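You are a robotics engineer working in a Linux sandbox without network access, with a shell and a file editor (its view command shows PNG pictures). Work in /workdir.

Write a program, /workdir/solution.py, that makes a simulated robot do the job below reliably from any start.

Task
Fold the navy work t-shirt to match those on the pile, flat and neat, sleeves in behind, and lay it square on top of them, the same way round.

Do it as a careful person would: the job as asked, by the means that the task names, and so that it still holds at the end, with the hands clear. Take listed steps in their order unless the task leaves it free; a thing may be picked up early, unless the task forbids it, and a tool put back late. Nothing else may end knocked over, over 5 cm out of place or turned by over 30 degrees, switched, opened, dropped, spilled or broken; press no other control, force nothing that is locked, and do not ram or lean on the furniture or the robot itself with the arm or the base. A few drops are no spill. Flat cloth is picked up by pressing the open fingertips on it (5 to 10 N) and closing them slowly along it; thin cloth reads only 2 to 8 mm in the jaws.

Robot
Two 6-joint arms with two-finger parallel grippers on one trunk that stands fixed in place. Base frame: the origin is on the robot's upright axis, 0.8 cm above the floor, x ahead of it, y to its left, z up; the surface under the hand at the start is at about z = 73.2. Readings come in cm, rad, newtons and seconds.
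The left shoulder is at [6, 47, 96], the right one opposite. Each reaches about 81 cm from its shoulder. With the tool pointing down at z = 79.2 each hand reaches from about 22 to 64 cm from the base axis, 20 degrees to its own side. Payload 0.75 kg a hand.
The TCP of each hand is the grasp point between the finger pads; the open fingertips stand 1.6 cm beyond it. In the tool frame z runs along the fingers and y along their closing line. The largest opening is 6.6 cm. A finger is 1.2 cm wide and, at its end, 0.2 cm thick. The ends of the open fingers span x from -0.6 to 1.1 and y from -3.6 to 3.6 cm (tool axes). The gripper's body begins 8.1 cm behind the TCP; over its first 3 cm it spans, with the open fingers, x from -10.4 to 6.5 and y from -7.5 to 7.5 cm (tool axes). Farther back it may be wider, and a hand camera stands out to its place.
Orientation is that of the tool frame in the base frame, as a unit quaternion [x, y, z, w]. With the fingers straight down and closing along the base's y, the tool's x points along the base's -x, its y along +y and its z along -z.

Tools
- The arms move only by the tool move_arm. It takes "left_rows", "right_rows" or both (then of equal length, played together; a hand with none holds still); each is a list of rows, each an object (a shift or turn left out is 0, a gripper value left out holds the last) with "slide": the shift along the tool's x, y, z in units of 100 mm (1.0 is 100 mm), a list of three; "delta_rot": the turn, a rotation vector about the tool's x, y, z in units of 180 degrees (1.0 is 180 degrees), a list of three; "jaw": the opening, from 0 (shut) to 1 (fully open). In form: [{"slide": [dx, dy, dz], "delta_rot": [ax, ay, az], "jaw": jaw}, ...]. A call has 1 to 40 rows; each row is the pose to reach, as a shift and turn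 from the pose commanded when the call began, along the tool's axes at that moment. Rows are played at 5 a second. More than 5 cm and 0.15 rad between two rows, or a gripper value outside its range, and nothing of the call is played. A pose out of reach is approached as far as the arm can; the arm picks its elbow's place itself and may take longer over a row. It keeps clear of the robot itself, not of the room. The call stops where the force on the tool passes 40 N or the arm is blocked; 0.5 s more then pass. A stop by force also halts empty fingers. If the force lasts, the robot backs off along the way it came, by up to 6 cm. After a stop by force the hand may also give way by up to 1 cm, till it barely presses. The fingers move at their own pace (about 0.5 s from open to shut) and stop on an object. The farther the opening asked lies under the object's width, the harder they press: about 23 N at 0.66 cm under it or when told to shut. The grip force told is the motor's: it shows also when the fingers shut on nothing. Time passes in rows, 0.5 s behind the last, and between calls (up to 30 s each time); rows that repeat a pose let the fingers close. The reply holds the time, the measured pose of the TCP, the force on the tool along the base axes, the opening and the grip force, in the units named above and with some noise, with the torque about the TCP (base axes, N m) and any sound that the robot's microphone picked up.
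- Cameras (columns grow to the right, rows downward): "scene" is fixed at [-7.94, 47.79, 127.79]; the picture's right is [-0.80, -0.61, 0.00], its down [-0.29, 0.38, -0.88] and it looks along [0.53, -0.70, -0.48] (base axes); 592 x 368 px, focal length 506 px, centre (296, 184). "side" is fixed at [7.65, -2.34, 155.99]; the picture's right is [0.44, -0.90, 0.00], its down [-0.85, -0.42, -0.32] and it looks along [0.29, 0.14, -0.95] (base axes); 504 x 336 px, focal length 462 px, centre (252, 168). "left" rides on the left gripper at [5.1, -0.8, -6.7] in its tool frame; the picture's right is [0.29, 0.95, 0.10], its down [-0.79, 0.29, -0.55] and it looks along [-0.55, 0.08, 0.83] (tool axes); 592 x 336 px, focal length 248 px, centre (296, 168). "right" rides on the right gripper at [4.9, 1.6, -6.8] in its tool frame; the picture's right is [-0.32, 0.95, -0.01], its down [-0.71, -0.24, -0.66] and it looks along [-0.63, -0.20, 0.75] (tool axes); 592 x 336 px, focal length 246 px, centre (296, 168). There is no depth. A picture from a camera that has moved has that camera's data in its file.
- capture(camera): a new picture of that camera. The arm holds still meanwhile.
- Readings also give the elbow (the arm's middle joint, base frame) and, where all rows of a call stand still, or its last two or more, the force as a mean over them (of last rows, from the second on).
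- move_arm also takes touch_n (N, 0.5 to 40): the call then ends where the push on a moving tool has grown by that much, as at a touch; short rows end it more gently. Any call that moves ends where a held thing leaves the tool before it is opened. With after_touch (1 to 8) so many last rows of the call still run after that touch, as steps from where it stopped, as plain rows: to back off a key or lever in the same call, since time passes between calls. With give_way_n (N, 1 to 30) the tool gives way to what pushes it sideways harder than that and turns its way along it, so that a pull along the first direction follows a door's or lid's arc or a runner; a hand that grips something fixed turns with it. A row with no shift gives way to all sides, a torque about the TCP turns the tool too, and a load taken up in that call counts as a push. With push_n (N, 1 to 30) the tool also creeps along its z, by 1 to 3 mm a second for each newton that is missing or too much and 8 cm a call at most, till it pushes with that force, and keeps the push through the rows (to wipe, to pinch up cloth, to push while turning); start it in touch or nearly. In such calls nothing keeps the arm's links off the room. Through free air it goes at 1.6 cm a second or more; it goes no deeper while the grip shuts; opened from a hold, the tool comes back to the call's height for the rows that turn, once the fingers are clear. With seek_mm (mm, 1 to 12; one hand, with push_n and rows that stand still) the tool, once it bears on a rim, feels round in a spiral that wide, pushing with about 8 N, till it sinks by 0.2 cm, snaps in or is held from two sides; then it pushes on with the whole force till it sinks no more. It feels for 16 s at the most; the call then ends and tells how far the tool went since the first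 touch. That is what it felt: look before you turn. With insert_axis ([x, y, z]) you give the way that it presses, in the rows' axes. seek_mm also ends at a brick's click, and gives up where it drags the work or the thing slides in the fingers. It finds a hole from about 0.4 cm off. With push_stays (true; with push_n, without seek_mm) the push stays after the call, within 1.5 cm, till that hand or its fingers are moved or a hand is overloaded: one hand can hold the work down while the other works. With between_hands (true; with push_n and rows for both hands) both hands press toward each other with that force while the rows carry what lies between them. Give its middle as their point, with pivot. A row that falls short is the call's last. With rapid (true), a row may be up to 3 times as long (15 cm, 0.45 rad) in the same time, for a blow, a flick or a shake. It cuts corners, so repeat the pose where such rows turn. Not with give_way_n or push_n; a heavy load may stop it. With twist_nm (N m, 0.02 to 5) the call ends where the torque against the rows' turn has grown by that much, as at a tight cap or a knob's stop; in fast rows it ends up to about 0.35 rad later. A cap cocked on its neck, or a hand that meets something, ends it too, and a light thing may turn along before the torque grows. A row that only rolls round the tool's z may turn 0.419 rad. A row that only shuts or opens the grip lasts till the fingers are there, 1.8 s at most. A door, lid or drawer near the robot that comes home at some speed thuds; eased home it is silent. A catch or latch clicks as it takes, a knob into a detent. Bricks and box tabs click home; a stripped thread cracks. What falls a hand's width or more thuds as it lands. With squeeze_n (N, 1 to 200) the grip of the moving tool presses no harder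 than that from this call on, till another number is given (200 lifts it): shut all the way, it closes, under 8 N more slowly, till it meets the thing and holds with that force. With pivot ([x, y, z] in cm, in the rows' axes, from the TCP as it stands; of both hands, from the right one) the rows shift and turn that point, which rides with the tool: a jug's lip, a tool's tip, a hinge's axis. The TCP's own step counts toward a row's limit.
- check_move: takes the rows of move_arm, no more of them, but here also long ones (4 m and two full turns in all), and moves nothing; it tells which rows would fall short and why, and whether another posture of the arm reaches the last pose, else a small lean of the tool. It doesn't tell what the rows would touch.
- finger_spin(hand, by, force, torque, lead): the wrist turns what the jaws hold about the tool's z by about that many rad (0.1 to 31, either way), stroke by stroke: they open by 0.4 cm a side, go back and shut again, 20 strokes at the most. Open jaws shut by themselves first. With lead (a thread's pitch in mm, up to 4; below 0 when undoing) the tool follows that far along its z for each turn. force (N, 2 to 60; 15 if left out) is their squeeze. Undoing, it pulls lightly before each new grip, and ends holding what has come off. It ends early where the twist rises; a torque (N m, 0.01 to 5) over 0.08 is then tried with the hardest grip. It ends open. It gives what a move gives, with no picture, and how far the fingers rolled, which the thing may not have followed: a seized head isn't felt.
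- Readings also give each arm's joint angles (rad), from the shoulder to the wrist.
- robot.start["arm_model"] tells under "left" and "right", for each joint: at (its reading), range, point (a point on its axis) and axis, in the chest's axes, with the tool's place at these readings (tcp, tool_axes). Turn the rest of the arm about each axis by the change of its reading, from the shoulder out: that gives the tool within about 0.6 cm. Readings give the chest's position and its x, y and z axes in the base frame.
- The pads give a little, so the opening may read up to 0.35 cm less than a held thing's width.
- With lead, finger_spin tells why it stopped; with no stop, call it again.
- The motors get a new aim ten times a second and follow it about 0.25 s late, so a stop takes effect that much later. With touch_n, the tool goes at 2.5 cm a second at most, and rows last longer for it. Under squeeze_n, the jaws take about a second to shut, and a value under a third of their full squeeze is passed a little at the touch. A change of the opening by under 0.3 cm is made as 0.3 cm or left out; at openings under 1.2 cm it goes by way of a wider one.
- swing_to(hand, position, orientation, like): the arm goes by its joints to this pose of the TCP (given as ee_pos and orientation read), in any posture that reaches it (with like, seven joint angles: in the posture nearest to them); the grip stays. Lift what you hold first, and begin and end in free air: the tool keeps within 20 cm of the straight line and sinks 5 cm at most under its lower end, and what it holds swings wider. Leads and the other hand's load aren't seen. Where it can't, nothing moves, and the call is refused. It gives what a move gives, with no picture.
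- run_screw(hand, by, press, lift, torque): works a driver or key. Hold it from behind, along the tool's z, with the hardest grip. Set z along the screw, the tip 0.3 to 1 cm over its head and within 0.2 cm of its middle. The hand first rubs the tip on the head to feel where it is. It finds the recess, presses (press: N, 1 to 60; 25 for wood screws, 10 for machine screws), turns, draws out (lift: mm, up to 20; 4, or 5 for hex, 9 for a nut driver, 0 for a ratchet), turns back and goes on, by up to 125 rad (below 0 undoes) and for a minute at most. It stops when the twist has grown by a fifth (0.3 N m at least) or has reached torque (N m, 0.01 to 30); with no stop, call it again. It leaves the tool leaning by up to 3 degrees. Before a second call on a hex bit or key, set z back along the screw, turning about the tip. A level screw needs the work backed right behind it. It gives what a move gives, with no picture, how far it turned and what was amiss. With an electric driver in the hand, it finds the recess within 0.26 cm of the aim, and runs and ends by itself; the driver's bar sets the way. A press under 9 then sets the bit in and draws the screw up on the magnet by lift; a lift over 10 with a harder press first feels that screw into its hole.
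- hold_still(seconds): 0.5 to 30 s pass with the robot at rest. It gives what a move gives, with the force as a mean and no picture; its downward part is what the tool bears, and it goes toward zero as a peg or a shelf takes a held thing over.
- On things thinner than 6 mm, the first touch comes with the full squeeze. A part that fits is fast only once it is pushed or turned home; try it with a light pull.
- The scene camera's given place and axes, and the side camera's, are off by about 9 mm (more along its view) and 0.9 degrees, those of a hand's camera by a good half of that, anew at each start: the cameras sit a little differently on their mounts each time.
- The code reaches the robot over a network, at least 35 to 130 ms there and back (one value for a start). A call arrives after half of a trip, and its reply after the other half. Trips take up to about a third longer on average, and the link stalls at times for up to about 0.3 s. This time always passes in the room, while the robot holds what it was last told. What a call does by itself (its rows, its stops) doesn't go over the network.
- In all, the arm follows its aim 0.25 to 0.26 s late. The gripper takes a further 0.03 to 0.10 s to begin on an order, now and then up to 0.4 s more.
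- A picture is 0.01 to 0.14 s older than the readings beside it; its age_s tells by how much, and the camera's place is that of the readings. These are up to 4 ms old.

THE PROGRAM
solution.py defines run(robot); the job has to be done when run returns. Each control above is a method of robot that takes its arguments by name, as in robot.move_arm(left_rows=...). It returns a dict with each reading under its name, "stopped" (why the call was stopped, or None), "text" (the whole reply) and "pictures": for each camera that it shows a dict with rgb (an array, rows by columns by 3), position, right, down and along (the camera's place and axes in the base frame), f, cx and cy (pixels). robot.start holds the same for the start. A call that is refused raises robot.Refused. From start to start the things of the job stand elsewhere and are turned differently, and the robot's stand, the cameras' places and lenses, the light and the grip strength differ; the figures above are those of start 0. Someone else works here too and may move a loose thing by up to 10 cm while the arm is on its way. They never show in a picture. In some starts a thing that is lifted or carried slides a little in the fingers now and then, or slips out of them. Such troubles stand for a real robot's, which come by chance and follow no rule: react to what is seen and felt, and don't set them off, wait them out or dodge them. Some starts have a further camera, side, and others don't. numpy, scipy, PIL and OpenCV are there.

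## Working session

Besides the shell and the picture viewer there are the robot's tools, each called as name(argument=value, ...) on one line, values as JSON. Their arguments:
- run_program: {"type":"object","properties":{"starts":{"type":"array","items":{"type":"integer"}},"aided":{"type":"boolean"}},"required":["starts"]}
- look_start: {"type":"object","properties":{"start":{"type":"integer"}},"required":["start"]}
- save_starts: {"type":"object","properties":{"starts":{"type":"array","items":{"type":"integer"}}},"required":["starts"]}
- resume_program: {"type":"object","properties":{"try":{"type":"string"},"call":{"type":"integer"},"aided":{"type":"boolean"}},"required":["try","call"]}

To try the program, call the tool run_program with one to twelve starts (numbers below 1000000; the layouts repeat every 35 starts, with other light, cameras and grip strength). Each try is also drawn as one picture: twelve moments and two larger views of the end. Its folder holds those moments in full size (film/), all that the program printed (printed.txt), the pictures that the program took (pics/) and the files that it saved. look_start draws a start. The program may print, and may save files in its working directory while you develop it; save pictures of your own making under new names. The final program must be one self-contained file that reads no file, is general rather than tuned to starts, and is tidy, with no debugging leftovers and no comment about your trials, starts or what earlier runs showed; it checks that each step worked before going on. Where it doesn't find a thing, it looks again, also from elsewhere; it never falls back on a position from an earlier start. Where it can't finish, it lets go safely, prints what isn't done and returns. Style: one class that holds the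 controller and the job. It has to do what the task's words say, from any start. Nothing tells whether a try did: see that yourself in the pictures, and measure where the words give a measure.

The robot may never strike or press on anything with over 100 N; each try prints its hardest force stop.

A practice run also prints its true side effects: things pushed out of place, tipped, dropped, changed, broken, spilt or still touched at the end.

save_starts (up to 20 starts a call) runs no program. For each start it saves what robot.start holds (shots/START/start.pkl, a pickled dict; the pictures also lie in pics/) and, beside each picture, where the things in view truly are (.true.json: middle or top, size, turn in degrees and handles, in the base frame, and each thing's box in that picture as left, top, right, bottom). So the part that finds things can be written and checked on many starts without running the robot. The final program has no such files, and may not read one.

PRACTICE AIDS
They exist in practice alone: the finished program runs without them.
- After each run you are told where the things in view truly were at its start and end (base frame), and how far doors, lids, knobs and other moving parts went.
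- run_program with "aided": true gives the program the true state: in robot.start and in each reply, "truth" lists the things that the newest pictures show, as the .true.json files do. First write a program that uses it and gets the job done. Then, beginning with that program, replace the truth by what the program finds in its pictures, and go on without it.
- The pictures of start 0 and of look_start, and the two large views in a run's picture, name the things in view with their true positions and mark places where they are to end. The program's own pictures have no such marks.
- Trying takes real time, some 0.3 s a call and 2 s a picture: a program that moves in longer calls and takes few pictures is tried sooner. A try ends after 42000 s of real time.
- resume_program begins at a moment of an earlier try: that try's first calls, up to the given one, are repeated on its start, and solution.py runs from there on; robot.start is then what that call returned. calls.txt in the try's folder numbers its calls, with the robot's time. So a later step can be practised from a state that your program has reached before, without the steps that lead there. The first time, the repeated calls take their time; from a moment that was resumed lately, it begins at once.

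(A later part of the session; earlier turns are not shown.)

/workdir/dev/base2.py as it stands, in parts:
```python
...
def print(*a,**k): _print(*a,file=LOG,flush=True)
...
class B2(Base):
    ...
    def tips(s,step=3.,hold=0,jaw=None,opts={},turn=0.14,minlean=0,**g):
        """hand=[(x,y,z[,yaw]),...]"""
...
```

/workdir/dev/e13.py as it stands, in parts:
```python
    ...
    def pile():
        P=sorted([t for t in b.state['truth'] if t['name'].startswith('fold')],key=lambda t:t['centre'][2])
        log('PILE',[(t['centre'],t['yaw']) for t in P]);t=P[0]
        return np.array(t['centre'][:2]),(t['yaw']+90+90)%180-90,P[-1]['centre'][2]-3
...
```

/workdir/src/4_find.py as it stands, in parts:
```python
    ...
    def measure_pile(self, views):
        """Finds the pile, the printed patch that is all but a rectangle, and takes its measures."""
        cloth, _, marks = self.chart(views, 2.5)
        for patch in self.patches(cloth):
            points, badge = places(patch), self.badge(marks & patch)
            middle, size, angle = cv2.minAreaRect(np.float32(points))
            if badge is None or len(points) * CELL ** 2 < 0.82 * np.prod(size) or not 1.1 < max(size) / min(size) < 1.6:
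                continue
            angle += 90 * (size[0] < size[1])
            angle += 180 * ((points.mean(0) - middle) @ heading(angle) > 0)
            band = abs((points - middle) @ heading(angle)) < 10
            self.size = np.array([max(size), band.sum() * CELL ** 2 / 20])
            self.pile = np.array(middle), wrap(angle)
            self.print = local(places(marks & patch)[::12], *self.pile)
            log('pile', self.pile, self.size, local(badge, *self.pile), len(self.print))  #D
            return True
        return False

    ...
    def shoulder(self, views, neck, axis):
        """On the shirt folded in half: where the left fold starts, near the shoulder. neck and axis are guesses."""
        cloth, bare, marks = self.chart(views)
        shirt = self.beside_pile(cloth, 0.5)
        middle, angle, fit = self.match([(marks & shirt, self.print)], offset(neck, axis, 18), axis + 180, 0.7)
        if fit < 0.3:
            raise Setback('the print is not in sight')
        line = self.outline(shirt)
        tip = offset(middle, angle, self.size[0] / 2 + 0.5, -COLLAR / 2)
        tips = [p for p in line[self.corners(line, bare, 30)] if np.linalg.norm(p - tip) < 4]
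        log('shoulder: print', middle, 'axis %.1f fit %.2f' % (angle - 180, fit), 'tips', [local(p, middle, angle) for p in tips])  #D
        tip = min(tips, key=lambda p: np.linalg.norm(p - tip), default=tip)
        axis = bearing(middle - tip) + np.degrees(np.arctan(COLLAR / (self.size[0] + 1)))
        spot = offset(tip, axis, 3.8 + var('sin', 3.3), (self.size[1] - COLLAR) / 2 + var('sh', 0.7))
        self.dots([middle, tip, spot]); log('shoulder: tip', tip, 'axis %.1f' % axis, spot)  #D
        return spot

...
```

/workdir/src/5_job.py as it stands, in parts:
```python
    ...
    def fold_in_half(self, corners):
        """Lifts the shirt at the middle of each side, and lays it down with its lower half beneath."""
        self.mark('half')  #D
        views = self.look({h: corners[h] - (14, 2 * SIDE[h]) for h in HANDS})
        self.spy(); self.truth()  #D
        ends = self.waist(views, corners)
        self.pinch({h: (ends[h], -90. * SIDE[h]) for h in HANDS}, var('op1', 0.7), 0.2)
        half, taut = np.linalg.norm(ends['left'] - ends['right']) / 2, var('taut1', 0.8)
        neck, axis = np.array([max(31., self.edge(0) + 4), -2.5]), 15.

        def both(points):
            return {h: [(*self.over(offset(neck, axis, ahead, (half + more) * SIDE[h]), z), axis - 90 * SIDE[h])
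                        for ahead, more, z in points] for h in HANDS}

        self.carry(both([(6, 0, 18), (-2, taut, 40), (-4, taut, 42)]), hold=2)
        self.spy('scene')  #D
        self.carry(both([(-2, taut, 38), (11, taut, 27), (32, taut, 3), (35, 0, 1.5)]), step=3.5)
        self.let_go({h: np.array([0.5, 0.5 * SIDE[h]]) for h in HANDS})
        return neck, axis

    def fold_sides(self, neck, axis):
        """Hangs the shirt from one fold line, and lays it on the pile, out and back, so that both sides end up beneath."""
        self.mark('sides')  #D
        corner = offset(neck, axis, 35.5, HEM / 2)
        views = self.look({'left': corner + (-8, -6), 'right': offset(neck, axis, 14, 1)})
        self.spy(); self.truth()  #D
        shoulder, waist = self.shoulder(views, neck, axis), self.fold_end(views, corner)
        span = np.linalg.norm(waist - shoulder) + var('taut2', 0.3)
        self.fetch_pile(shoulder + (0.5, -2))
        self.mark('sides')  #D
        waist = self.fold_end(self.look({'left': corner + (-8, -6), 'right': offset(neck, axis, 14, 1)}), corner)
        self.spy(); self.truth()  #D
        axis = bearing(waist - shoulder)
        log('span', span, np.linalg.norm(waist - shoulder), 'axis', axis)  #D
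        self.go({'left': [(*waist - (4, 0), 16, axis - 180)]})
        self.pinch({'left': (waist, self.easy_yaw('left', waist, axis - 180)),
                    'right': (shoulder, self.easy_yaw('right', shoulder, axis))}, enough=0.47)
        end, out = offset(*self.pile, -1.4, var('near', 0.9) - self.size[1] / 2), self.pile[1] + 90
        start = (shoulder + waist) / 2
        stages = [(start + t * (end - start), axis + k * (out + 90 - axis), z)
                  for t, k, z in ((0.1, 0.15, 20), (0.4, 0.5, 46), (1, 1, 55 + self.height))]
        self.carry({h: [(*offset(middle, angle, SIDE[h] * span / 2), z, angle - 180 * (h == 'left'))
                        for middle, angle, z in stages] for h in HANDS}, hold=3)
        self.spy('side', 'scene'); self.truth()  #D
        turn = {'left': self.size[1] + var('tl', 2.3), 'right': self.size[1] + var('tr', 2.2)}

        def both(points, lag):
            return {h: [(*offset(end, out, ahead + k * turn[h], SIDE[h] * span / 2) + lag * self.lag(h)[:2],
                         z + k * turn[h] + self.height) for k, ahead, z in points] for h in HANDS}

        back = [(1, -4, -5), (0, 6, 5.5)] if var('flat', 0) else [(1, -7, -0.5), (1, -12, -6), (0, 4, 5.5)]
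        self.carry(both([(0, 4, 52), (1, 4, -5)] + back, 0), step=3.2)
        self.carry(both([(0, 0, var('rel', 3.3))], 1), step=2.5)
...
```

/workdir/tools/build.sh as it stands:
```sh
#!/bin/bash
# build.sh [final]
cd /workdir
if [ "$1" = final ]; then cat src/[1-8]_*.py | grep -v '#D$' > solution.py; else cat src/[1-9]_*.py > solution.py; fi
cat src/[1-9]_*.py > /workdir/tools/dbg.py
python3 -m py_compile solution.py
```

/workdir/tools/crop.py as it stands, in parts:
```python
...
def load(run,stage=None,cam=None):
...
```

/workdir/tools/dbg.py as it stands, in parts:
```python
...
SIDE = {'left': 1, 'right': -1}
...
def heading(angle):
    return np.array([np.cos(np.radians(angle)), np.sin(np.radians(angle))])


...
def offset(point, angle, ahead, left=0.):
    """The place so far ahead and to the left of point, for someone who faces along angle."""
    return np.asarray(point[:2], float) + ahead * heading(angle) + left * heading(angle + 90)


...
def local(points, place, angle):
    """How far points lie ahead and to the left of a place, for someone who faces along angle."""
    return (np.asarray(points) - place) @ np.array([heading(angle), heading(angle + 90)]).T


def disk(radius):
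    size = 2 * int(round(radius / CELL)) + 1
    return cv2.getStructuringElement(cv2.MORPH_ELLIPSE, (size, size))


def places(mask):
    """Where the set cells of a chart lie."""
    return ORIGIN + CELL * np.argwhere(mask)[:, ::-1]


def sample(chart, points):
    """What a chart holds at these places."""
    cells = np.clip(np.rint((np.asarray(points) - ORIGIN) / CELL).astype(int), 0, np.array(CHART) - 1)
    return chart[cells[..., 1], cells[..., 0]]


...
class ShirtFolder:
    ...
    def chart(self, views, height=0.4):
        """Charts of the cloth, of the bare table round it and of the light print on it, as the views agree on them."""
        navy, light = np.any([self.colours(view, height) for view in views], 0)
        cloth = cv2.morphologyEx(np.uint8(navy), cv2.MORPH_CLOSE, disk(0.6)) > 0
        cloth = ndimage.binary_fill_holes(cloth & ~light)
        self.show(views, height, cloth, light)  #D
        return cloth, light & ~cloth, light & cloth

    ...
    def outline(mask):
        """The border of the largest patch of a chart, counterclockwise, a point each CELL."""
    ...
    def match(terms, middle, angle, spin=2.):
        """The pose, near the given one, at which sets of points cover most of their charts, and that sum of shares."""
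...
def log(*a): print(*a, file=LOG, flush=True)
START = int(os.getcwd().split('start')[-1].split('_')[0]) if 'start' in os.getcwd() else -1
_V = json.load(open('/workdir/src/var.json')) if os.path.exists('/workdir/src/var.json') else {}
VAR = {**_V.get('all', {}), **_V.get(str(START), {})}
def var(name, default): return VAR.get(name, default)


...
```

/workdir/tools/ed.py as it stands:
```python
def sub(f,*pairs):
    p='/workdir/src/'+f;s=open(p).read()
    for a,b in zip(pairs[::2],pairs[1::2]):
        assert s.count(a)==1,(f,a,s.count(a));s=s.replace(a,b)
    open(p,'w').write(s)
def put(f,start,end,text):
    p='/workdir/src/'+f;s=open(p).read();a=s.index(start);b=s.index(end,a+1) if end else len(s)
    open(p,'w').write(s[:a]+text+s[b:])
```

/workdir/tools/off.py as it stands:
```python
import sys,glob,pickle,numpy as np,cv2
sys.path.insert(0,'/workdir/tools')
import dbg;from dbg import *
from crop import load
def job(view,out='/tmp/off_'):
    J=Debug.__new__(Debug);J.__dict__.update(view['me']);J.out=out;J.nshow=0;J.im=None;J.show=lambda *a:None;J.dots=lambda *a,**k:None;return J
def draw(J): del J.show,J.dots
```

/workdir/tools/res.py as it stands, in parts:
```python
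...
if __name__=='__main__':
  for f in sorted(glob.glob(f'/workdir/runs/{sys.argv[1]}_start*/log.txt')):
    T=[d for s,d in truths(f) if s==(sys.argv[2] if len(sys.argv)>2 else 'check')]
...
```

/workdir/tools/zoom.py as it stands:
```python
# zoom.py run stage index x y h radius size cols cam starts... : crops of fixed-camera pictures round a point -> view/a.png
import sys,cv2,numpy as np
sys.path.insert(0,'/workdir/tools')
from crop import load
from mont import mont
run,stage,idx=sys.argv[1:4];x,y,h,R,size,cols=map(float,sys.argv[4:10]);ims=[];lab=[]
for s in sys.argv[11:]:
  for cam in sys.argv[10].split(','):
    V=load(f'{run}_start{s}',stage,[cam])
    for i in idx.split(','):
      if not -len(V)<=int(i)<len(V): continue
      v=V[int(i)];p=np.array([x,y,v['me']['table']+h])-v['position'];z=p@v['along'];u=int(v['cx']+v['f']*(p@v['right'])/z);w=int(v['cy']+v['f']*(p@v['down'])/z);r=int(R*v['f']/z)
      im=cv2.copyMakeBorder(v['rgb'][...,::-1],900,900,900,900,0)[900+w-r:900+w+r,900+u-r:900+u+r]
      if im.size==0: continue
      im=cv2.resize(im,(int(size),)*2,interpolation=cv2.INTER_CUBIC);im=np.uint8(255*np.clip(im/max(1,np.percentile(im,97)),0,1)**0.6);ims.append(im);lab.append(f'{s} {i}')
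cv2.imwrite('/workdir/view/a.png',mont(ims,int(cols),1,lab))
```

View /workdir/view/a.png

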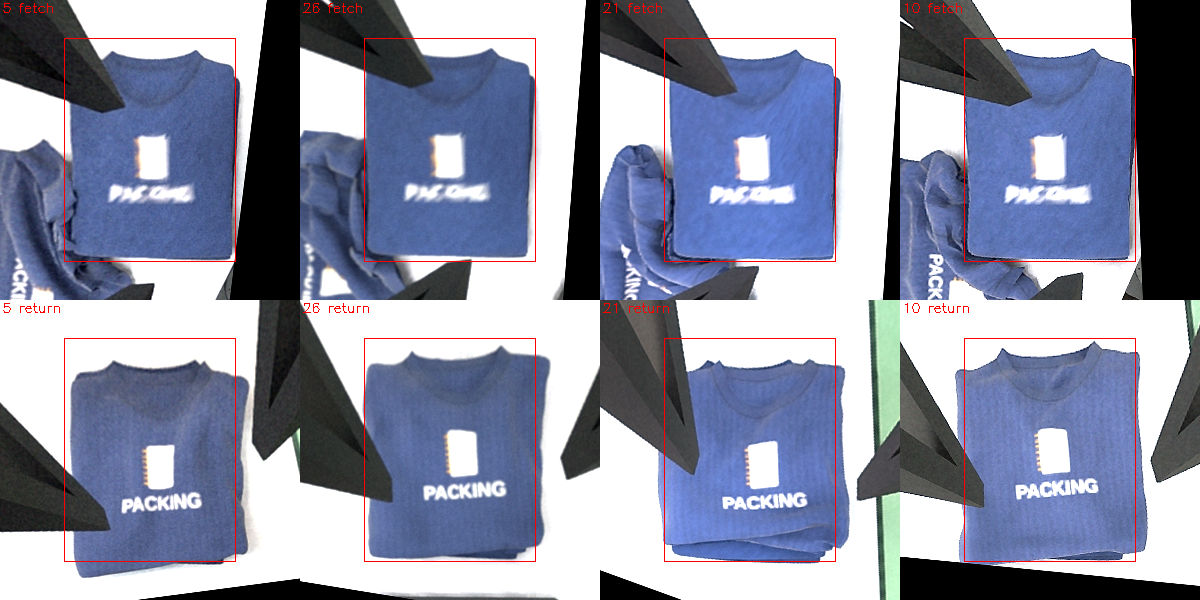

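View /workdir/runs/026_start3/film.png

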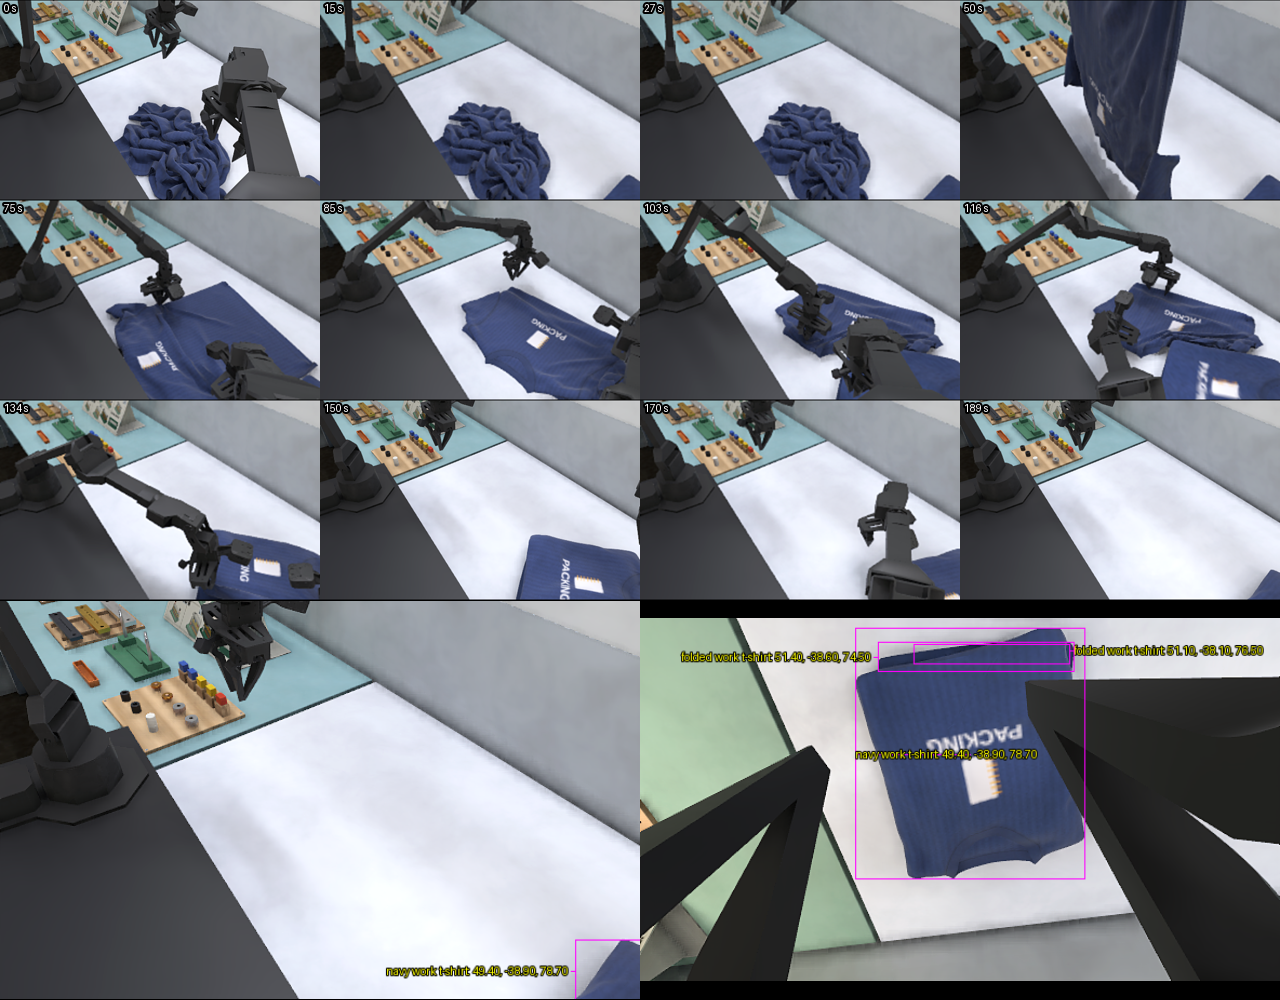

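```bash
cd /workdir && cat > tools/edges.py <<'EOF'
# edges.py RUN [stage]: packet edges in the true pile frame (box is +-18.6, +-14.3), from the hand camera
import sys,glob,re
sys.path.insert(0,'/workdir/tools')
from off import *
np.set_printoptions(precision=1,suppress=True,sign=' ',linewidth=200)
def edges(J,V,c,yaw,h):
    cloth,bare,marks=J.chart(V,h);line=J.outline(cloth);line=line[sample(cv2.dilate(np.uint8(bare),disk(1.0)),line)>0];p=local(line,c,yaw)
    def med(m,k): return np.median(p[m,k]) if m.sum()>2 else np.nan
    x,y=p.T;o=[med((abs(x-a)<3)&(y*s>8)&(y*s<20),1) for s in (1,-1) for a in (10,0,-11)]+[med((abs(y-a)<3)&(x<-10),0) for a in (9,-9)]+[x[(abs(y-a)<5)&(x<25)].max(initial=0) or np.nan for a in (7,-7)]
    m,a,f=J.match([(marks,J.print)],c,yaw,0.7)
    return np.r_[o,local(m,c,yaw),a-yaw]
rows=[];print('      left(col mid fold)  right(col mid fold) bottom(l r) tips(l r) print x y a | believed pile - true')
for d in sorted(glob.glob(f'/workdir/runs/{sys.argv[1]}_start*'),key=lambda d:int(d.split('start')[1])):
    st=sys.argv[2] if len(sys.argv)>2 else 'check'
    V=load(d.split('/')[-1],st,['right'])[-(2 if st=='check' else 1):]
    if not V: continue
    J=job(V[0]);p=V[-1]['things']['fold'];c=np.array(p['centre'][:2]);yaw=p['yaw']+90
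    e=np.r_[edges(J,V,c,yaw,p['centre'][2]+(0.3 if st=='fetch' else 2.2)-J.table),local(J.pile[0],c,yaw),J.pile[1]-yaw];rows.append(e)
    print(d.split('start')[1].rjust(4),' '.join('%5.1f'%x for x in e),re.sub(r"[{}' ]",'',open(d+'/log.txt').readline()[4:-1]))
print('mean',' '.join('%5.1f'%x for x in np.nanmedian(rows,0)));print(' std',' '.join('%5.1f'%x for x in np.nanstd(rows,0)))
EOF
python3 tools/edges.py 026; python3 tools/edges.py 026 fetch | tail -2
```

```text
      left(col mid fold)  right(col mid fold) bottom(l r) tips(l r) print x y a | believed pile - true
   1  14.9  14.8  14.0 -14.8   nan   nan -19.6 -17.1  16.9  17.6  -1.9  -1.4   3.2  -0.3   0.5   1.6 taut1:1.6,flat:0,sweep:0
   2  14.1  15.0  15.6 -15.1 -14.9 -14.4 -16.6 -16.7  16.8  16.6  -0.8   0.3  -2.9  -0.1   0.2  -1.8 taut1:0.8,flat:1,sweep:2.5
   3  14.7  13.9  13.4 -15.4 -15.3   nan -19.2 -18.0  16.6  17.4  -0.7  -0.6   4.8  -0.7  -0.3  -0.7 taut1:0.8,flat:1,sweep:0
   5  13.0  13.1  12.7 -15.9 -15.8   nan -21.2 -18.6  16.0  15.8  -3.4  -1.7  -1.1  -0.9  -0.9  -1.4 taut1:0.2,flat:0,sweep:0
   7  15.6  15.8  15.6 -14.3 -14.0   nan -16.5 -17.5  18.5  17.2   0.6   1.3  -1.6  -0.1   0.8  -0.9 taut1:0.2,flat:1,sweep:0
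   9  15.7  15.0  13.7 -14.7 -14.8 -15.4 -17.5 -16.5  17.1  17.6   0.2  -0.9   2.8  -0.1   0.3   0.3 taut1:0.2,flat:1,sweep:2.5
  10  15.7  15.6  15.6   nan   nan   nan -19.4 -17.7  16.8  17.7  -0.9  -0.3   5.7  -0.7   0.5   1.6 taut1:0.8,flat:0,sweep:2.5
  21  14.9  15.5  14.7 -15.3 -15.9 -16.5 -16.7 -17.0  15.4  15.7  -2.7  -2.3   5.1  -0.6  -0.3   0.7 taut1:0.2,flat:0,sweep:2.5
  23  14.4  14.0  13.4 -15.0 -14.6 -13.8 -16.4 -16.8  17.3  16.9  -0.5   1.7  -2.5  -0.1   0.8  -3.4 taut1:1.6,flat:1,sweep:2.5
  26  14.8  15.4  14.0 -15.1 -14.6 -14.5 -18.5 -16.4  16.5  17.1  -0.6  -1.1   1.9   0.1   0.7  -0.5 taut1:1.6,flat:0,sweep:2.5
  28  13.7  13.8  14.0 -16.3 -16.1   nan -18.6 -17.8  16.8  17.4  -0.8  -1.5   2.9  -0.3  -0.8  -0.1 taut1:1.6,flat:1,sweep:0
  30  13.9  13.6  12.2 -15.5 -15.5 -15.5 -18.4 -18.8  16.2  16.1  -1.7  -1.2  -4.2  -0.9  -0.4  -0.9 taut1:0.8,flat:0,sweep:0
mean  14.7  14.9  14.0 -15.1 -15.1 -15.0 -18.4 -17.3  16.8  17.2  -0.8  -1.0   2.4  -0.3   0.2  -0.6
 std   0.8   0.9   1.1   0.5   0.7   0.9   1.4   0.7   0.7   0.7   1.1   1.2   3.3   0.3   0.6   1.4
mean  13.9  15.1  19.5 -14.8 -14.3 -13.8 -18.0 -18.1  16.4  17.1  -0.7   0.3   1.2  13.9  -5.5  54.9
 std   0.3   1.8   0.0   0.5   0.4   0.5   0.7   0.4   0.7   0.6   0.4   0.7   1.9   8.2   7.5  26.3
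```

```bash
cd /workdir && cat > /tmp/e.py <<'EOF'
import sys; sys.path.insert(0,'/workdir/tools')
from ed import *
sub('5_job.py',"var('taut1', 0.8)","var('taut1', 1.6)","np.array([max(31., self.edge(0) + 4), -2.5]), 15.","np.array([32., -3.]), 14.",
"[(6, 0, 18), (-2, taut, 40), (-4, taut, 42)]","[(6, 0, 18), (-3, taut, 40), (-5, taut, 42)]",
"[(-2, taut, 38), (11, taut, 27), (32, taut, 3), (35, 0, 1.5)]","[(-4.5, taut, 36.5), (4.5, taut, 28), (29, taut, 3.2), (33, taut, 2), (35, 0.4, 1.7)]",
"span = np.linalg.norm(waist - shoulder) + var('taut2', 0.3)","span = np.linalg.norm(waist - shoulder) + var('taut2', 1.)",
"offset(*self.pile, -1.4, var('near', 0.9)","offset(*self.pile, -1.6, var('near', 1.7)",
"(*offset(middle, angle, SIDE[h] * span / 2), z, angle","(*offset(middle, angle, SIDE[h] * (span + var('high', 1.) * z / 55) / 2), z, angle",
"var('tl', 2.3)","var('tl', 1.5)","var('tr', 2.2)","var('tr', 0.7)",
"ahead + k * turn[h], SIDE[h] * span / 2)","ahead + k * turn[h], SIDE[h] * (span + var('high', 1.) * (z + k * turn[h]) / 55) / 2 - k * var('skew', 1.2))")
sub('4_find.py',"var('sh', 0.7)","var('sh', 0.8)")
import json
S=[21,2,7,23,26,0,4,6,8,11,12,13]
V={'all':{'sweep':1.5}}
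for i,s in enumerate(S):
    k=(i//2)%2;j=(i//4+i)%2
    V[str(s)]=dict(taut2=[1,1.6][k],high=[1,2][k],flat=i%2,d=[32,32.5][j],sin=[4.5,3.9][j])
json.dump(V,open('/workdir/src/var.json','w'))
EOF
python3 /tmp/e.py; tools/build.sh && for s in 0 4 6 8 11 12 13; do python3 tools/mock.py $s | cut -c1-200 | grep -v '===\|^stroke'; done
```

```text
done t= 160.1
done t= 160.1
done t= 171.8
done t= 160.3
TROUBLE the pile does not slide to its place
Not done: the pile does not slide to its place
done t= 129.7
done t= 168.5
done t= 145.2
```

```bash
cd /workdir && python3 tools/mock.py 11 | cut -c1-200 | sed 's/array//g;s/np.float64//g'; python3 - <<'EOF'
import glob,re
for d in sorted(glob.glob('/workdir/runs/01[678]_start*'),key=lambda d:int(d.split('start')[1])):
    pass
EOF
for s in $(seq 0 34); do (python3 tools/mock.py $s > /tmp/mock_$s.txt 2>&1 &) ; [ $((s%6)) = 5 ] && sleep 25; done; sleep 25; for s in $(seq 0 34); do echo "$s $(grep -h '^pile (' /tmp/mock_start$s/log.txt | sed 's/array//g;s/np.float64//g' | cut -c6-36) $(grep -h '^table' /tmp/mock_start$s/log.txt | sed 's/.*edge//') strokes $(grep -c ^stroke /tmp/mock_$s.txt) $(grep -v '===\|^stroke\|^Not' /tmp/mock_$s.txt | cut -c1-70 | head -3| tr '\n' ';')"; done; nproc
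```

```text
=== survey t=0.0 real=0 #0
=== spread t=30.7 real=0 #37
=== half t=53.7 real=1 #47
=== sides t=72.2 real=1 #58
=== fetch t=74.9 real=1 #62
stroke (([ 45.62, -42.21]), (178.38646697998047)) (([ 34.38, -33.99]), (209.18373734011232)) [ 53.03 -32.49] [ 35.77 -21.85]
stroke (([ 34.38, -33.99]), (209.18373734011232)) (([ 34.38, -33.99]), (209.18373734011232)) [ 35.77 -21.85] [ 35.77 -21.85]
stroke (([ 34.38, -33.99]), (209.18373734011232)) (([ 34.38, -33.99]), (209.18373734011232)) [ 35.77 -21.85] [ 35.77 -21.85]
stroke (([ 34.38, -33.99]), (209.18373734011232)) (([ 34.38, -33.99]), (209.18373734011232)) [ 35.77 -21.85] [ 35.77 -21.85]
stroke (([ 34.38, -33.99]), (209.18373734011232)) (([ 34.38, -33.99]), (209.18373734011232)) [ 35.77 -21.85] [ 35.77 -21.85]
stroke (([ 34.38, -33.99]), (209.18373734011232)) (([ 34.38, -33.99]), (209.18373734011232)) [ 35.77 -21.85] [ 35.77 -21.85]
stroke (([ 34.38, -33.99]), (209.18373734011232)) (([ 34.38, -33.99]), (209.18373734011232)) [ 35.77 -21.85] [ 35.77 -21.85]
TROUBLE the pile does not slide to its place
Not done: the pile does not slide to its place
done t= 129.7
0 (([ 47.4, -39.6]), (0.0)) [34.4  [-0.07 18.56] heap [36.71  9.1 ] strokes 3 done t= 160.1;
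1 (([ 59.74, -39.27]), (6.0090079  [ 0.09 27.38] heap [47.32  6.  ] strokes 3 done t= 159.7;
2 (([ 44.8, -46.7]), (0.0)) [35.6  [-0.01 17.94] heap [33.19  7.78] strokes 3 done t= 161.9;
3 (([ 48.33, -38.  ]), (5.7105965  [ 0.01 16.6 ] heap [34.86  7.94] strokes 3 done t= 164.1;
4 (([ 49.95, -48.21]), (8.9305782  [ 0.11 24.32] heap [47.28  1.91] strokes 3 done t= 160.1;
5 (([ 55.39, -36.07]), (-7.431434  [-0.06 24.44] heap [48.08 13.83] strokes 3 done t= 158.7;
6 (([ 48.18, -41.44]), (13.055264  [ 0.04 21.97] heap [44.74  2.45] strokes 4 done t= 171.8;
7 (([ 43.71, -49.6 ]), (2.4895386  [ 0.07 18.4 ] heap [35.35 -0.6 ] strokes 3 spread hands close 3.9 (7, 9, 1, 5, (([ 27.,  16., 108.]), ([-0.1,  0.;spread hands close 3.9 (0, 11, 1, 5, (([ 27.,  16., 105.]), ([-0.1,  0;fetch hands close 3.9 (13, 14, 7, 16, (([35., 11., 76.]), ([ 0., -0., ;
8 (([ 50.68, -47.54]), (10.007984  [ 0.1 18.9] heap [42.43 -5.8 ] strokes 3 done t= 160.3;
9 (([ 52.02, -33.41]), (8.1300916  [-0.03 18.21] heap [41.81 14.13] strokes 4 done t= 166.9;
10 (([ 52.32, -44.49]), (-3.224533  [ 0.01 24.81] heap [48.74  2.65] strokes 3 done t= 156.8;
11 (([ 45.62, -42.21]), (178.38646  [-0.01 16.42] heap [36.28  5.57] strokes 7 TROUBLE the pile does not slide to its place;done t= 129.7;
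12 (([ 50.82, -42.39]), (24.057350  [-0.06 22.16] heap [46.28  6.56] strokes 4 done t= 168.5;
13 (([ 58.6 , -35.62]), (-7.124984  [-0.07 27.15] heap [49.83 10.22] strokes 2 done t= 145.2;
14   strokes 0 TROUBLE the pile is not in sight;done t= 21.0;
15 (([ 50.95, -40.78]), (-3.576347  [-0.06 20.64] heap [43.67  3.6 ] strokes 3 done t= 157.6;
16 (([ 39.56, -35.59]), (4.9697341  [ 0.01 16.78] heap [41.54  7.86] strokes 2 fetch hands close 3.2 (10, 12, 7, 16, (([35., 11., 76.]), ([ 0.,  0., ;return limit right [61.  -5.7 93.1] [0.64 0.93 0.   0.63 0.   0.99 3.0;return limit right [61.  -5.7 90.5] [0.64 0.95 0.   0.66 0.   0.95 3.0;
17 (([ 52.23, -31.01]), (2.8624162  [-0.11 23.64] heap [46.54 22.5 ] strokes 4 done t= 167.6;
18 (([ 48.2, -45.5]), (0.0)) [36.4  [ 0.03 18.47] heap [41.22  8.09] strokes 3 fetch hands close 3.9 (13, 14, 13, 16, (([35., 11., 76.]), ([-0.,  0.,;done t= 161.0;
19 (([ 48.36, -42.04]), (-12.41744  [ 0.1  24.77] heap [52.05  7.31] strokes 3 done t= 158.6;
20 (([ 55.55, -35.9 ]), (-17.50447  [-0.03 24.54] heap [48.36  6.22] strokes 3 done t= 157.7;
21 (([ 49.03, -52.71]), (-5.194450  [-0.01 16.65] heap [35.95 -7.14] strokes 3 fetch hands close 3.9 (13, 14, 7, 16, (([35., 11., 75.]), ([ 0., -0., ;done t= 160.9;
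22 (([ 47.11, -30.96]), (-4.085586  [-0.05 20.9 ] heap [41.78 17.56] strokes 4 done t= 174.6;
23 (([ 46.17, -45.53]), (-19.56378  [ 0.12 24.75] heap [44.71 -5.36] strokes 3 fetch hands close 4.0 (11, 12, 7, 16, (([35., 11., 77.]), ([-0.,  0., ;done t= 159.4;
24   strokes 0 TROUBLE the pile is not in sight;done t= 21.0;
25 (([ 48.09, -34.86]), (10.375839  [ 0.03 18.05] heap [41.91 11.58] strokes 4 done t= 170.2;
26 (([ 41.7, -41.5]), (0.0)) [35.4  [-0.   17.48] heap [38.73  4.67] strokes 3 done t= 162.5;
27 (([ 58.09, -42.03]), (-9.782409  [ 0.06 26.08] heap [48.51  5.47] strokes 3 done t= 157.5;
28 (([ 52.56, -53.12]), (19.983121  [ 0.02 27.4 ] heap [ 46.53 -10.5 ] strokes 3 done t= 159.9;
29 (([ 45.89, -39.28]), (8.0170927  [ 0.08 18.1 ] heap [40.96  7.81] strokes 4 done t= 173.4;
30 (([ 45.39, -39.75]), (-12.52879  [ 0.08 23.75] heap [45.62  3.94] strokes 3 done t= 159.6;
31 (([ 47.92, -38.21]), (-1.005088  [ 0.   18.44] heap [39.85  9.3 ] strokes 3 done t= 160.7;
32 (([ 56.67, -49.63]), (15.395527  [-0.03 18.57] heap [40.66 -3.33] strokes 3 done t= 160.5;
33 (([ 48.85, -32.81]), (12.094758  [-0.02 18.  ] heap [38.75 20.04] strokes 5 done t= 175.8;
34 (([ 54.8, -33.9]), (0.0)) [35.6  [-0.03 23.31] heap [43.88 21.51] strokes 3 done t= 158.7;
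2
```

```bash
cd /workdir && cat > /tmp/e.py <<'EOF'
import sys; sys.path.insert(0,'/workdir/tools')
from ed import *
sub('4_find.py',"angle += 180 * ((points.mean(0) - middle) @ heading(angle) > 0)","angle += 180 * ((places(marks & patch).mean(0) - badge) @ heading(angle) > 0)")
EOF
python3 /tmp/e.py; tools/build.sh && for s in 11 0; do python3 tools/mock.py $s | cut -c1-200 | grep -v '===\|^stroke'; done
```

```text
done t= 161.2
done t= 160.1
```

run_program(starts=[21,2,7,23,26,0,4,6,8,11,12,13], aided=true)

```text
start 21: the program ran to its end; ended at 205 s after 120 calls; force stops 0; side effects: none; picture: runs/027_start21/film.png
truly, at the start (base frame, cm): navy work t-shirt middle [36.2, -8.9, 74.9], its own corners (two of the hem, then the upper outer ends) [[23.5, -23.9, 73.4], [20.9, 5.7, 73.6], [42.7, 14.5, 73.6], [39.0, -27.8, 75.6]], the middle of its top edge [49.3, -5.0, 74.0], 32% lying open; folded work t-shirt middle [50.0, -52.6, 76.1], turned -96.0 degrees
truly, at the end (base frame, cm): navy work t-shirt middle [49.1, -54.2, 78.3], its own corners (two of the hem, then the upper outer ends) [[62.9, -53.2, 77.2], [62.7, -64.5, 77.3], [55.1, -52.5, 78.3], [53.8, -58.2, 77.2]], the middle of its top edge [66.0, -57.2, 77.6], 29% lying open; folded work t-shirt middle [48.9, -53.1, 76.1], turned -99.0 degrees; folded work t-shirt middle [49.2, -53.3, 74.1], turned -103.0 degrees; punch comb middle [49.0, 58.1, 76.7], turned -91.0 degrees

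start 2: the program ran to its end; ended at 183 s after 110 calls; force stops 1, the hardest at 40 N; side effects: none; picture: runs/027_start2/film.png
truly, at the start (base frame, cm): navy work t-shirt middle [32.5, 6.1, 76.3], its own corners (two of the hem, then the upper outer ends) [[17.5, -6.7, 74.8], [19.6, 22.9, 75.0], [42.6, 28.2, 75.0], [32.2, -13.0, 77.0]], the middle of its top edge [46.0, 7.9, 75.4], 32% lying open; folded work t-shirt middle [44.6, -46.4, 77.5], turned -89.0 degrees; folded work t-shirt middle [45.2, -47.4, 75.5], turned -91.0 degrees
truly, at the end (base frame, cm): navy work t-shirt middle [43.2, -47.5, 79.7], its own corners (two of the hem, then the upper outer ends) [[59.8, -42.2, 78.7], [60.7, -54.1, 78.7], [42.0, -44.1, 79.8], [45.0, -52.3, 78.6]], the middle of its top edge [58.3, -46.9, 79.6], 29% lying open; folded work t-shirt middle [44.6, -46.6, 77.5], turned -89.0 degrees; folded work t-shirt middle [45.0, -47.2, 75.5], turned -94.0 degrees

start 7: the program ran to its end; ended at 207 s after 121 calls; force stops 0; side effects: none; picture: runs/027_start7/film.png
truly, at the start (base frame, cm): navy work t-shirt middle [35.0, -2.1, 75.8], its own corners (two of the hem, then the upper outer ends) [[19.8, -14.7, 74.2], [22.4, 14.9, 74.5], [45.5, 19.7, 74.5], [34.4, -21.2, 76.5]], the middle of its top edge [48.6, -0.6, 74.9], 32% lying open; folded work t-shirt middle [44.1, -50.1, 77.0], turned -86.0 degrees; folded work t-shirt middle [44.5, -50.1, 75.0], turned -89.0 degrees
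truly, at the end (base frame, cm): navy work t-shirt middle [40.6, -49.5, 79.2], its own corners (two of the hem, then the upper outer ends) [[52.4, -42.4, 78.8], [53.1, -53.9, 78.9], [46.6, -49.5, 78.5], [46.7, -50.5, 78.1]], the middle of its top edge [59.2, -49.3, 78.2], 30% lying open; folded work t-shirt middle [41.5, -51.0, 77.0], turned -83.0 degrees; folded work t-shirt middle [41.7, -50.3, 75.0], turned -86.0 degrees

start 23: the program ran to its end; ended at 181 s after 108 calls; force stops 0; side effects: none; picture: runs/027_start23/film.png
truly, at the start (base frame, cm): navy work t-shirt middle [44.5, -7.0, 76.3], its own corners (two of the hem, then the upper outer ends) [[29.7, -19.9, 74.8], [31.4, 9.7, 75.0], [54.3, 15.2, 75.0], [44.5, -26.0, 77.0]], the middle of its top edge [58.1, -5.0, 75.4], 32% lying open; folded work t-shirt middle [46.6, -46.5, 77.5], turned -108.0 degrees; folded work t-shirt middle [46.7, -47.2, 75.5], turned -111.0 degrees
truly, at the end (base frame, cm): navy work t-shirt middle [46.3, -46.2, 79.5], its own corners (two of the hem, then the upper outer ends) [[61.4, -45.4, 78.8], [59.2, -58.4, 79.3], [53.0, -43.0, 79.5], [51.5, -49.7, 78.6]], the middle of its top edge [62.2, -53.6, 78.7], 29% lying open; folded work t-shirt middle [47.6, -46.4, 77.5], turned -111.0 degrees; folded work t-shirt middle [47.7, -46.1, 75.5], turned -115.0 degrees

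start 26: the program ran to its end; ended at 99 s after 73 calls; force stops 1, the hardest at 48 N; side effects: work pile is still touched; work tee is still touched; picture: runs/027_start26/film.png
truly, at the start (base frame, cm): navy work t-shirt middle [38.3, 3.0, 75.1], its own corners (two of the hem, then the upper outer ends) [[27.3, -13.3, 73.5], [21.4, 15.8, 73.8], [42.1, 27.0, 73.8], [43.2, -15.4, 75.8]], the middle of its top edge [50.9, 8.4, 74.2], 32% lying open; folded work t-shirt middle [41.8, -41.3, 76.3], turned -89.0 degrees; folded work t-shirt middle [42.4, -42.1, 74.2], turned -92.0 degrees
truly, at the end (base frame, cm): navy work t-shirt middle [50.7, 1.9, 74.0], its own corners (two of the hem, then the upper outer ends) [[43.3, -24.3, 73.5], [31.6, 19.8, 74.6], [36.9, 28.3, 75.6], [48.9, -23.3, 76.3]], the middle of its top edge [33.2, -2.6, 73.5], 49% lying open; folded work t-shirt middle [42.9, -41.6, 74.2], turned -92.0 degrees; folded work t-shirt middle [42.3, -40.8, 76.1], turned -89.0 degrees
Not done: a move ended early (stopped in row 2 (right hand): the force on the tool passed its limit at 48 N (the readings are from after the stop); the commanded pose is now the measured one)

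start 0: the program ran to its end; ended at 187 s after 116 calls; force stops 0; side effects: none; picture: runs/027_start0/film.png
truly, at the start (base frame, cm): navy work t-shirt middle [36.8, 7.3, 74.9], its own corners (two of the hem, then the upper outer ends) [[23.5, -7.2, 73.3], [22.0, 22.5, 73.6], [44.1, 30.5, 73.6], [38.9, -11.6, 75.6]], the middle of its top edge [50.0, 10.8, 74.0], 32% lying open
truly, at the end (base frame, cm): navy work t-shirt middle [46.6, -40.8, 78.3], its own corners (two of the hem, then the upper outer ends) [[59.9, -38.3, 77.2], [62.7, -47.6, 77.2], [52.0, -36.4, 78.8], [53.0, -42.5, 77.2]], the middle of its top edge [63.7, -40.7, 77.4], 27% lying open; folded work t-shirt middle [49.0, -40.8, 76.1], turned -92.0 degrees; folded work t-shirt middle [49.2, -41.5, 74.1], turned -96.0 degrees

start 4: the program ran to its end; ended at 203 s after 117 calls; force stops 0; side effects: none; picture: runs/027_start4/film.png
truly, at the start (base frame, cm): navy work t-shirt middle [46.4, 0.4, 75.8], its own corners (two of the hem, then the upper outer ends) [[29.6, -10.0, 74.3], [36.2, 19.0, 74.5], [59.7, 20.6, 74.5], [43.2, -18.4, 76.5]], the middle of its top edge [60.1, 0.1, 74.9], 32% lying open
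truly, at the end (base frame, cm): navy work t-shirt middle [49.1, -48.5, 79.1], its own corners (two of the hem, then the upper outer ends) [[59.6, -42.5, 78.1], [66.3, -53.4, 78.2], [56.4, -48.0, 78.9], [54.7, -50.3, 78.1]], the middle of its top edge [66.7, -45.3, 78.2], 29% lying open; folded work t-shirt middle [50.8, -48.2, 77.0], turned -83.0 degrees; folded work t-shirt middle [51.1, -47.8, 75.0], turned -87.0 degrees

start 6: the program ran to its end; ended at 171 s after 107 calls; force stops 0; side effects: none; picture: runs/027_start6/film.png
truly, at the start (base frame, cm): navy work t-shirt middle [44.9, 1.3, 76.3], its own corners (two of the hem, then the upper outer ends) [[29.5, -11.0, 74.7], [32.6, 18.5, 75.0], [55.7, 23.0, 75.0], [44.0, -17.7, 77.0]], the middle of its top edge [58.5, 2.6, 75.4], 32% lying open; folded work t-shirt middle [49.3, -40.7, 77.5], turned -77.0 degrees; folded work t-shirt middle [49.7, -41.0, 75.5], turned -80.0 degrees
truly, at the end (base frame, cm): navy work t-shirt middle [46.1, -39.8, 79.4], its own corners (two of the hem, then the upper outer ends) [[55.4, -32.9, 78.8], [60.3, -41.8, 78.8], [53.2, -33.9, 79.3], [51.7, -42.9, 78.6]], the middle of its top edge [64.5, -35.5, 78.6], 30% lying open; folded work t-shirt middle [48.4, -42.1, 77.5], turned -71.0 degrees; folded work t-shirt middle [49.4, -44.7, 75.5], turned -74.0 degrees

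start 8: the program ran to its end; ended at 177 s after 107 calls; force stops 0; side effects: none; picture: runs/027_start8/film.png
truly, at the start (base frame, cm): navy work t-shirt middle [42.5, -7.3, 75.4], its own corners (two of the hem, then the upper outer ends) [[26.3, -18.4, 73.9], [31.5, 10.8, 74.1], [54.9, 13.5, 74.1], [40.2, -26.3, 76.1]], the middle of its top edge [56.2, -7.0, 74.5], 32% lying open
truly, at the end (base frame, cm): navy work t-shirt middle [50.0, -48.7, 78.8], its own corners (two of the hem, then the upper outer ends) [[62.6, -42.4, 77.8], [65.7, -52.2, 77.8], [55.2, -47.3, 78.8], [56.3, -50.6, 77.7]], the middle of its top edge [66.9, -46.6, 77.9], 29% lying open; folded work t-shirt middle [51.6, -47.9, 76.6], turned -83.0 degrees; folded work t-shirt middle [51.9, -47.7, 74.6], turned -87.0 degrees

start 11: the program ran to its end; ended at 141 s after 97 calls; force stops 0; side effects: work pile was pushed out of place; work tee is still touched; picture: runs/027_start11/film.png
truly, at the start (base frame, cm): navy work t-shirt middle [36.9, 3.6, 75.5], its own corners (two of the hem, then the upper outer ends) [[24.8, -11.9, 73.9], [20.9, 17.5, 74.2], [42.3, 27.3, 74.2], [40.5, -15.1, 76.2]], the middle of its top edge [49.8, 8.1, 74.6], 32% lying open; folded work t-shirt middle [46.4, -42.3, 76.7], turned -92.0 degrees; folded work t-shirt middle [46.9, -43.1, 74.7], turned -95.0 degrees
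truly, at the end (base frame, cm): navy work t-shirt middle [55.2, 7.5, 74.9], its own corners (two of the hem, then the upper outer ends) [[52.6, -4.1, 73.9], [33.1, 20.6, 73.9], [37.3, 24.0, 76.6], [61.6, -9.5, 73.9]], the middle of its top edge [41.6, 0.0, 74.1], 37% lying open; folded work t-shirt middle [47.3, -23.7, 74.7], turned -145.0 degrees; folded work t-shirt middle [48.4, -23.6, 76.7], turned -142.0 degrees
Not done: a move ended early (left hand out of reach, approached as far as the arm can)

start 12: the program ran to its end; ended at 180 s after 111 calls; force stops 0; side effects: none; picture: runs/027_start12/film.png
truly, at the start (base frame, cm): navy work t-shirt middle [46.3, 5.7, 76.5], its own corners (two of the hem, then the upper outer ends) [[37.0, -11.6, 74.9], [28.3, 16.7, 75.2], [47.8, 29.9, 75.2], [53.0, -12.2, 77.2]], the middle of its top edge [58.4, 12.3, 75.6], 32% lying open; folded work t-shirt middle [51.3, -41.2, 77.7], turned -65.0 degrees
truly, at the end (base frame, cm): navy work t-shirt middle [51.3, -41.9, 79.8], its own corners (two of the hem, then the upper outer ends) [[60.5, -35.6, 78.8], [69.2, -42.8, 79.1], [56.0, -38.8, 79.3], [59.3, -42.2, 78.8]], the middle of its top edge [67.3, -33.7, 78.9], 30% lying open; folded work t-shirt middle [52.9, -41.2, 77.7], turned -66.0 degrees; folded work t-shirt middle [53.3, -42.0, 75.7], turned -69.0 degrees

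start 13: the program ran to its end; ended at 195 s after 111 calls; force stops 0; side effects: none; picture: runs/027_start13/film.png
truly, at the start (base frame, cm): navy work t-shirt middle [49.2, 9.0, 75.6], its own corners (two of the hem, then the upper outer ends) [[35.7, -5.3, 74.1], [34.6, 24.4, 74.3], [56.9, 32.0, 74.3], [51.0, -10.0, 76.3]], the middle of its top edge [62.5, 12.3, 74.7], 32% lying open
truly, at the end (base frame, cm): navy work t-shirt middle [55.8, -35.2, 79.1], its own corners (two of the hem, then the upper outer ends) [[66.1, -35.8, 78.0], [69.0, -42.7, 78.1], [63.7, -32.2, 78.8], [61.9, -39.7, 77.9]], the middle of its top edge [74.6, -36.6, 78.0], 30% lying open; folded work t-shirt middle [59.1, -35.9, 76.8], turned -94.0 degrees; folded work t-shirt middle [58.8, -36.6, 74.8], turned -100.0 degrees
```

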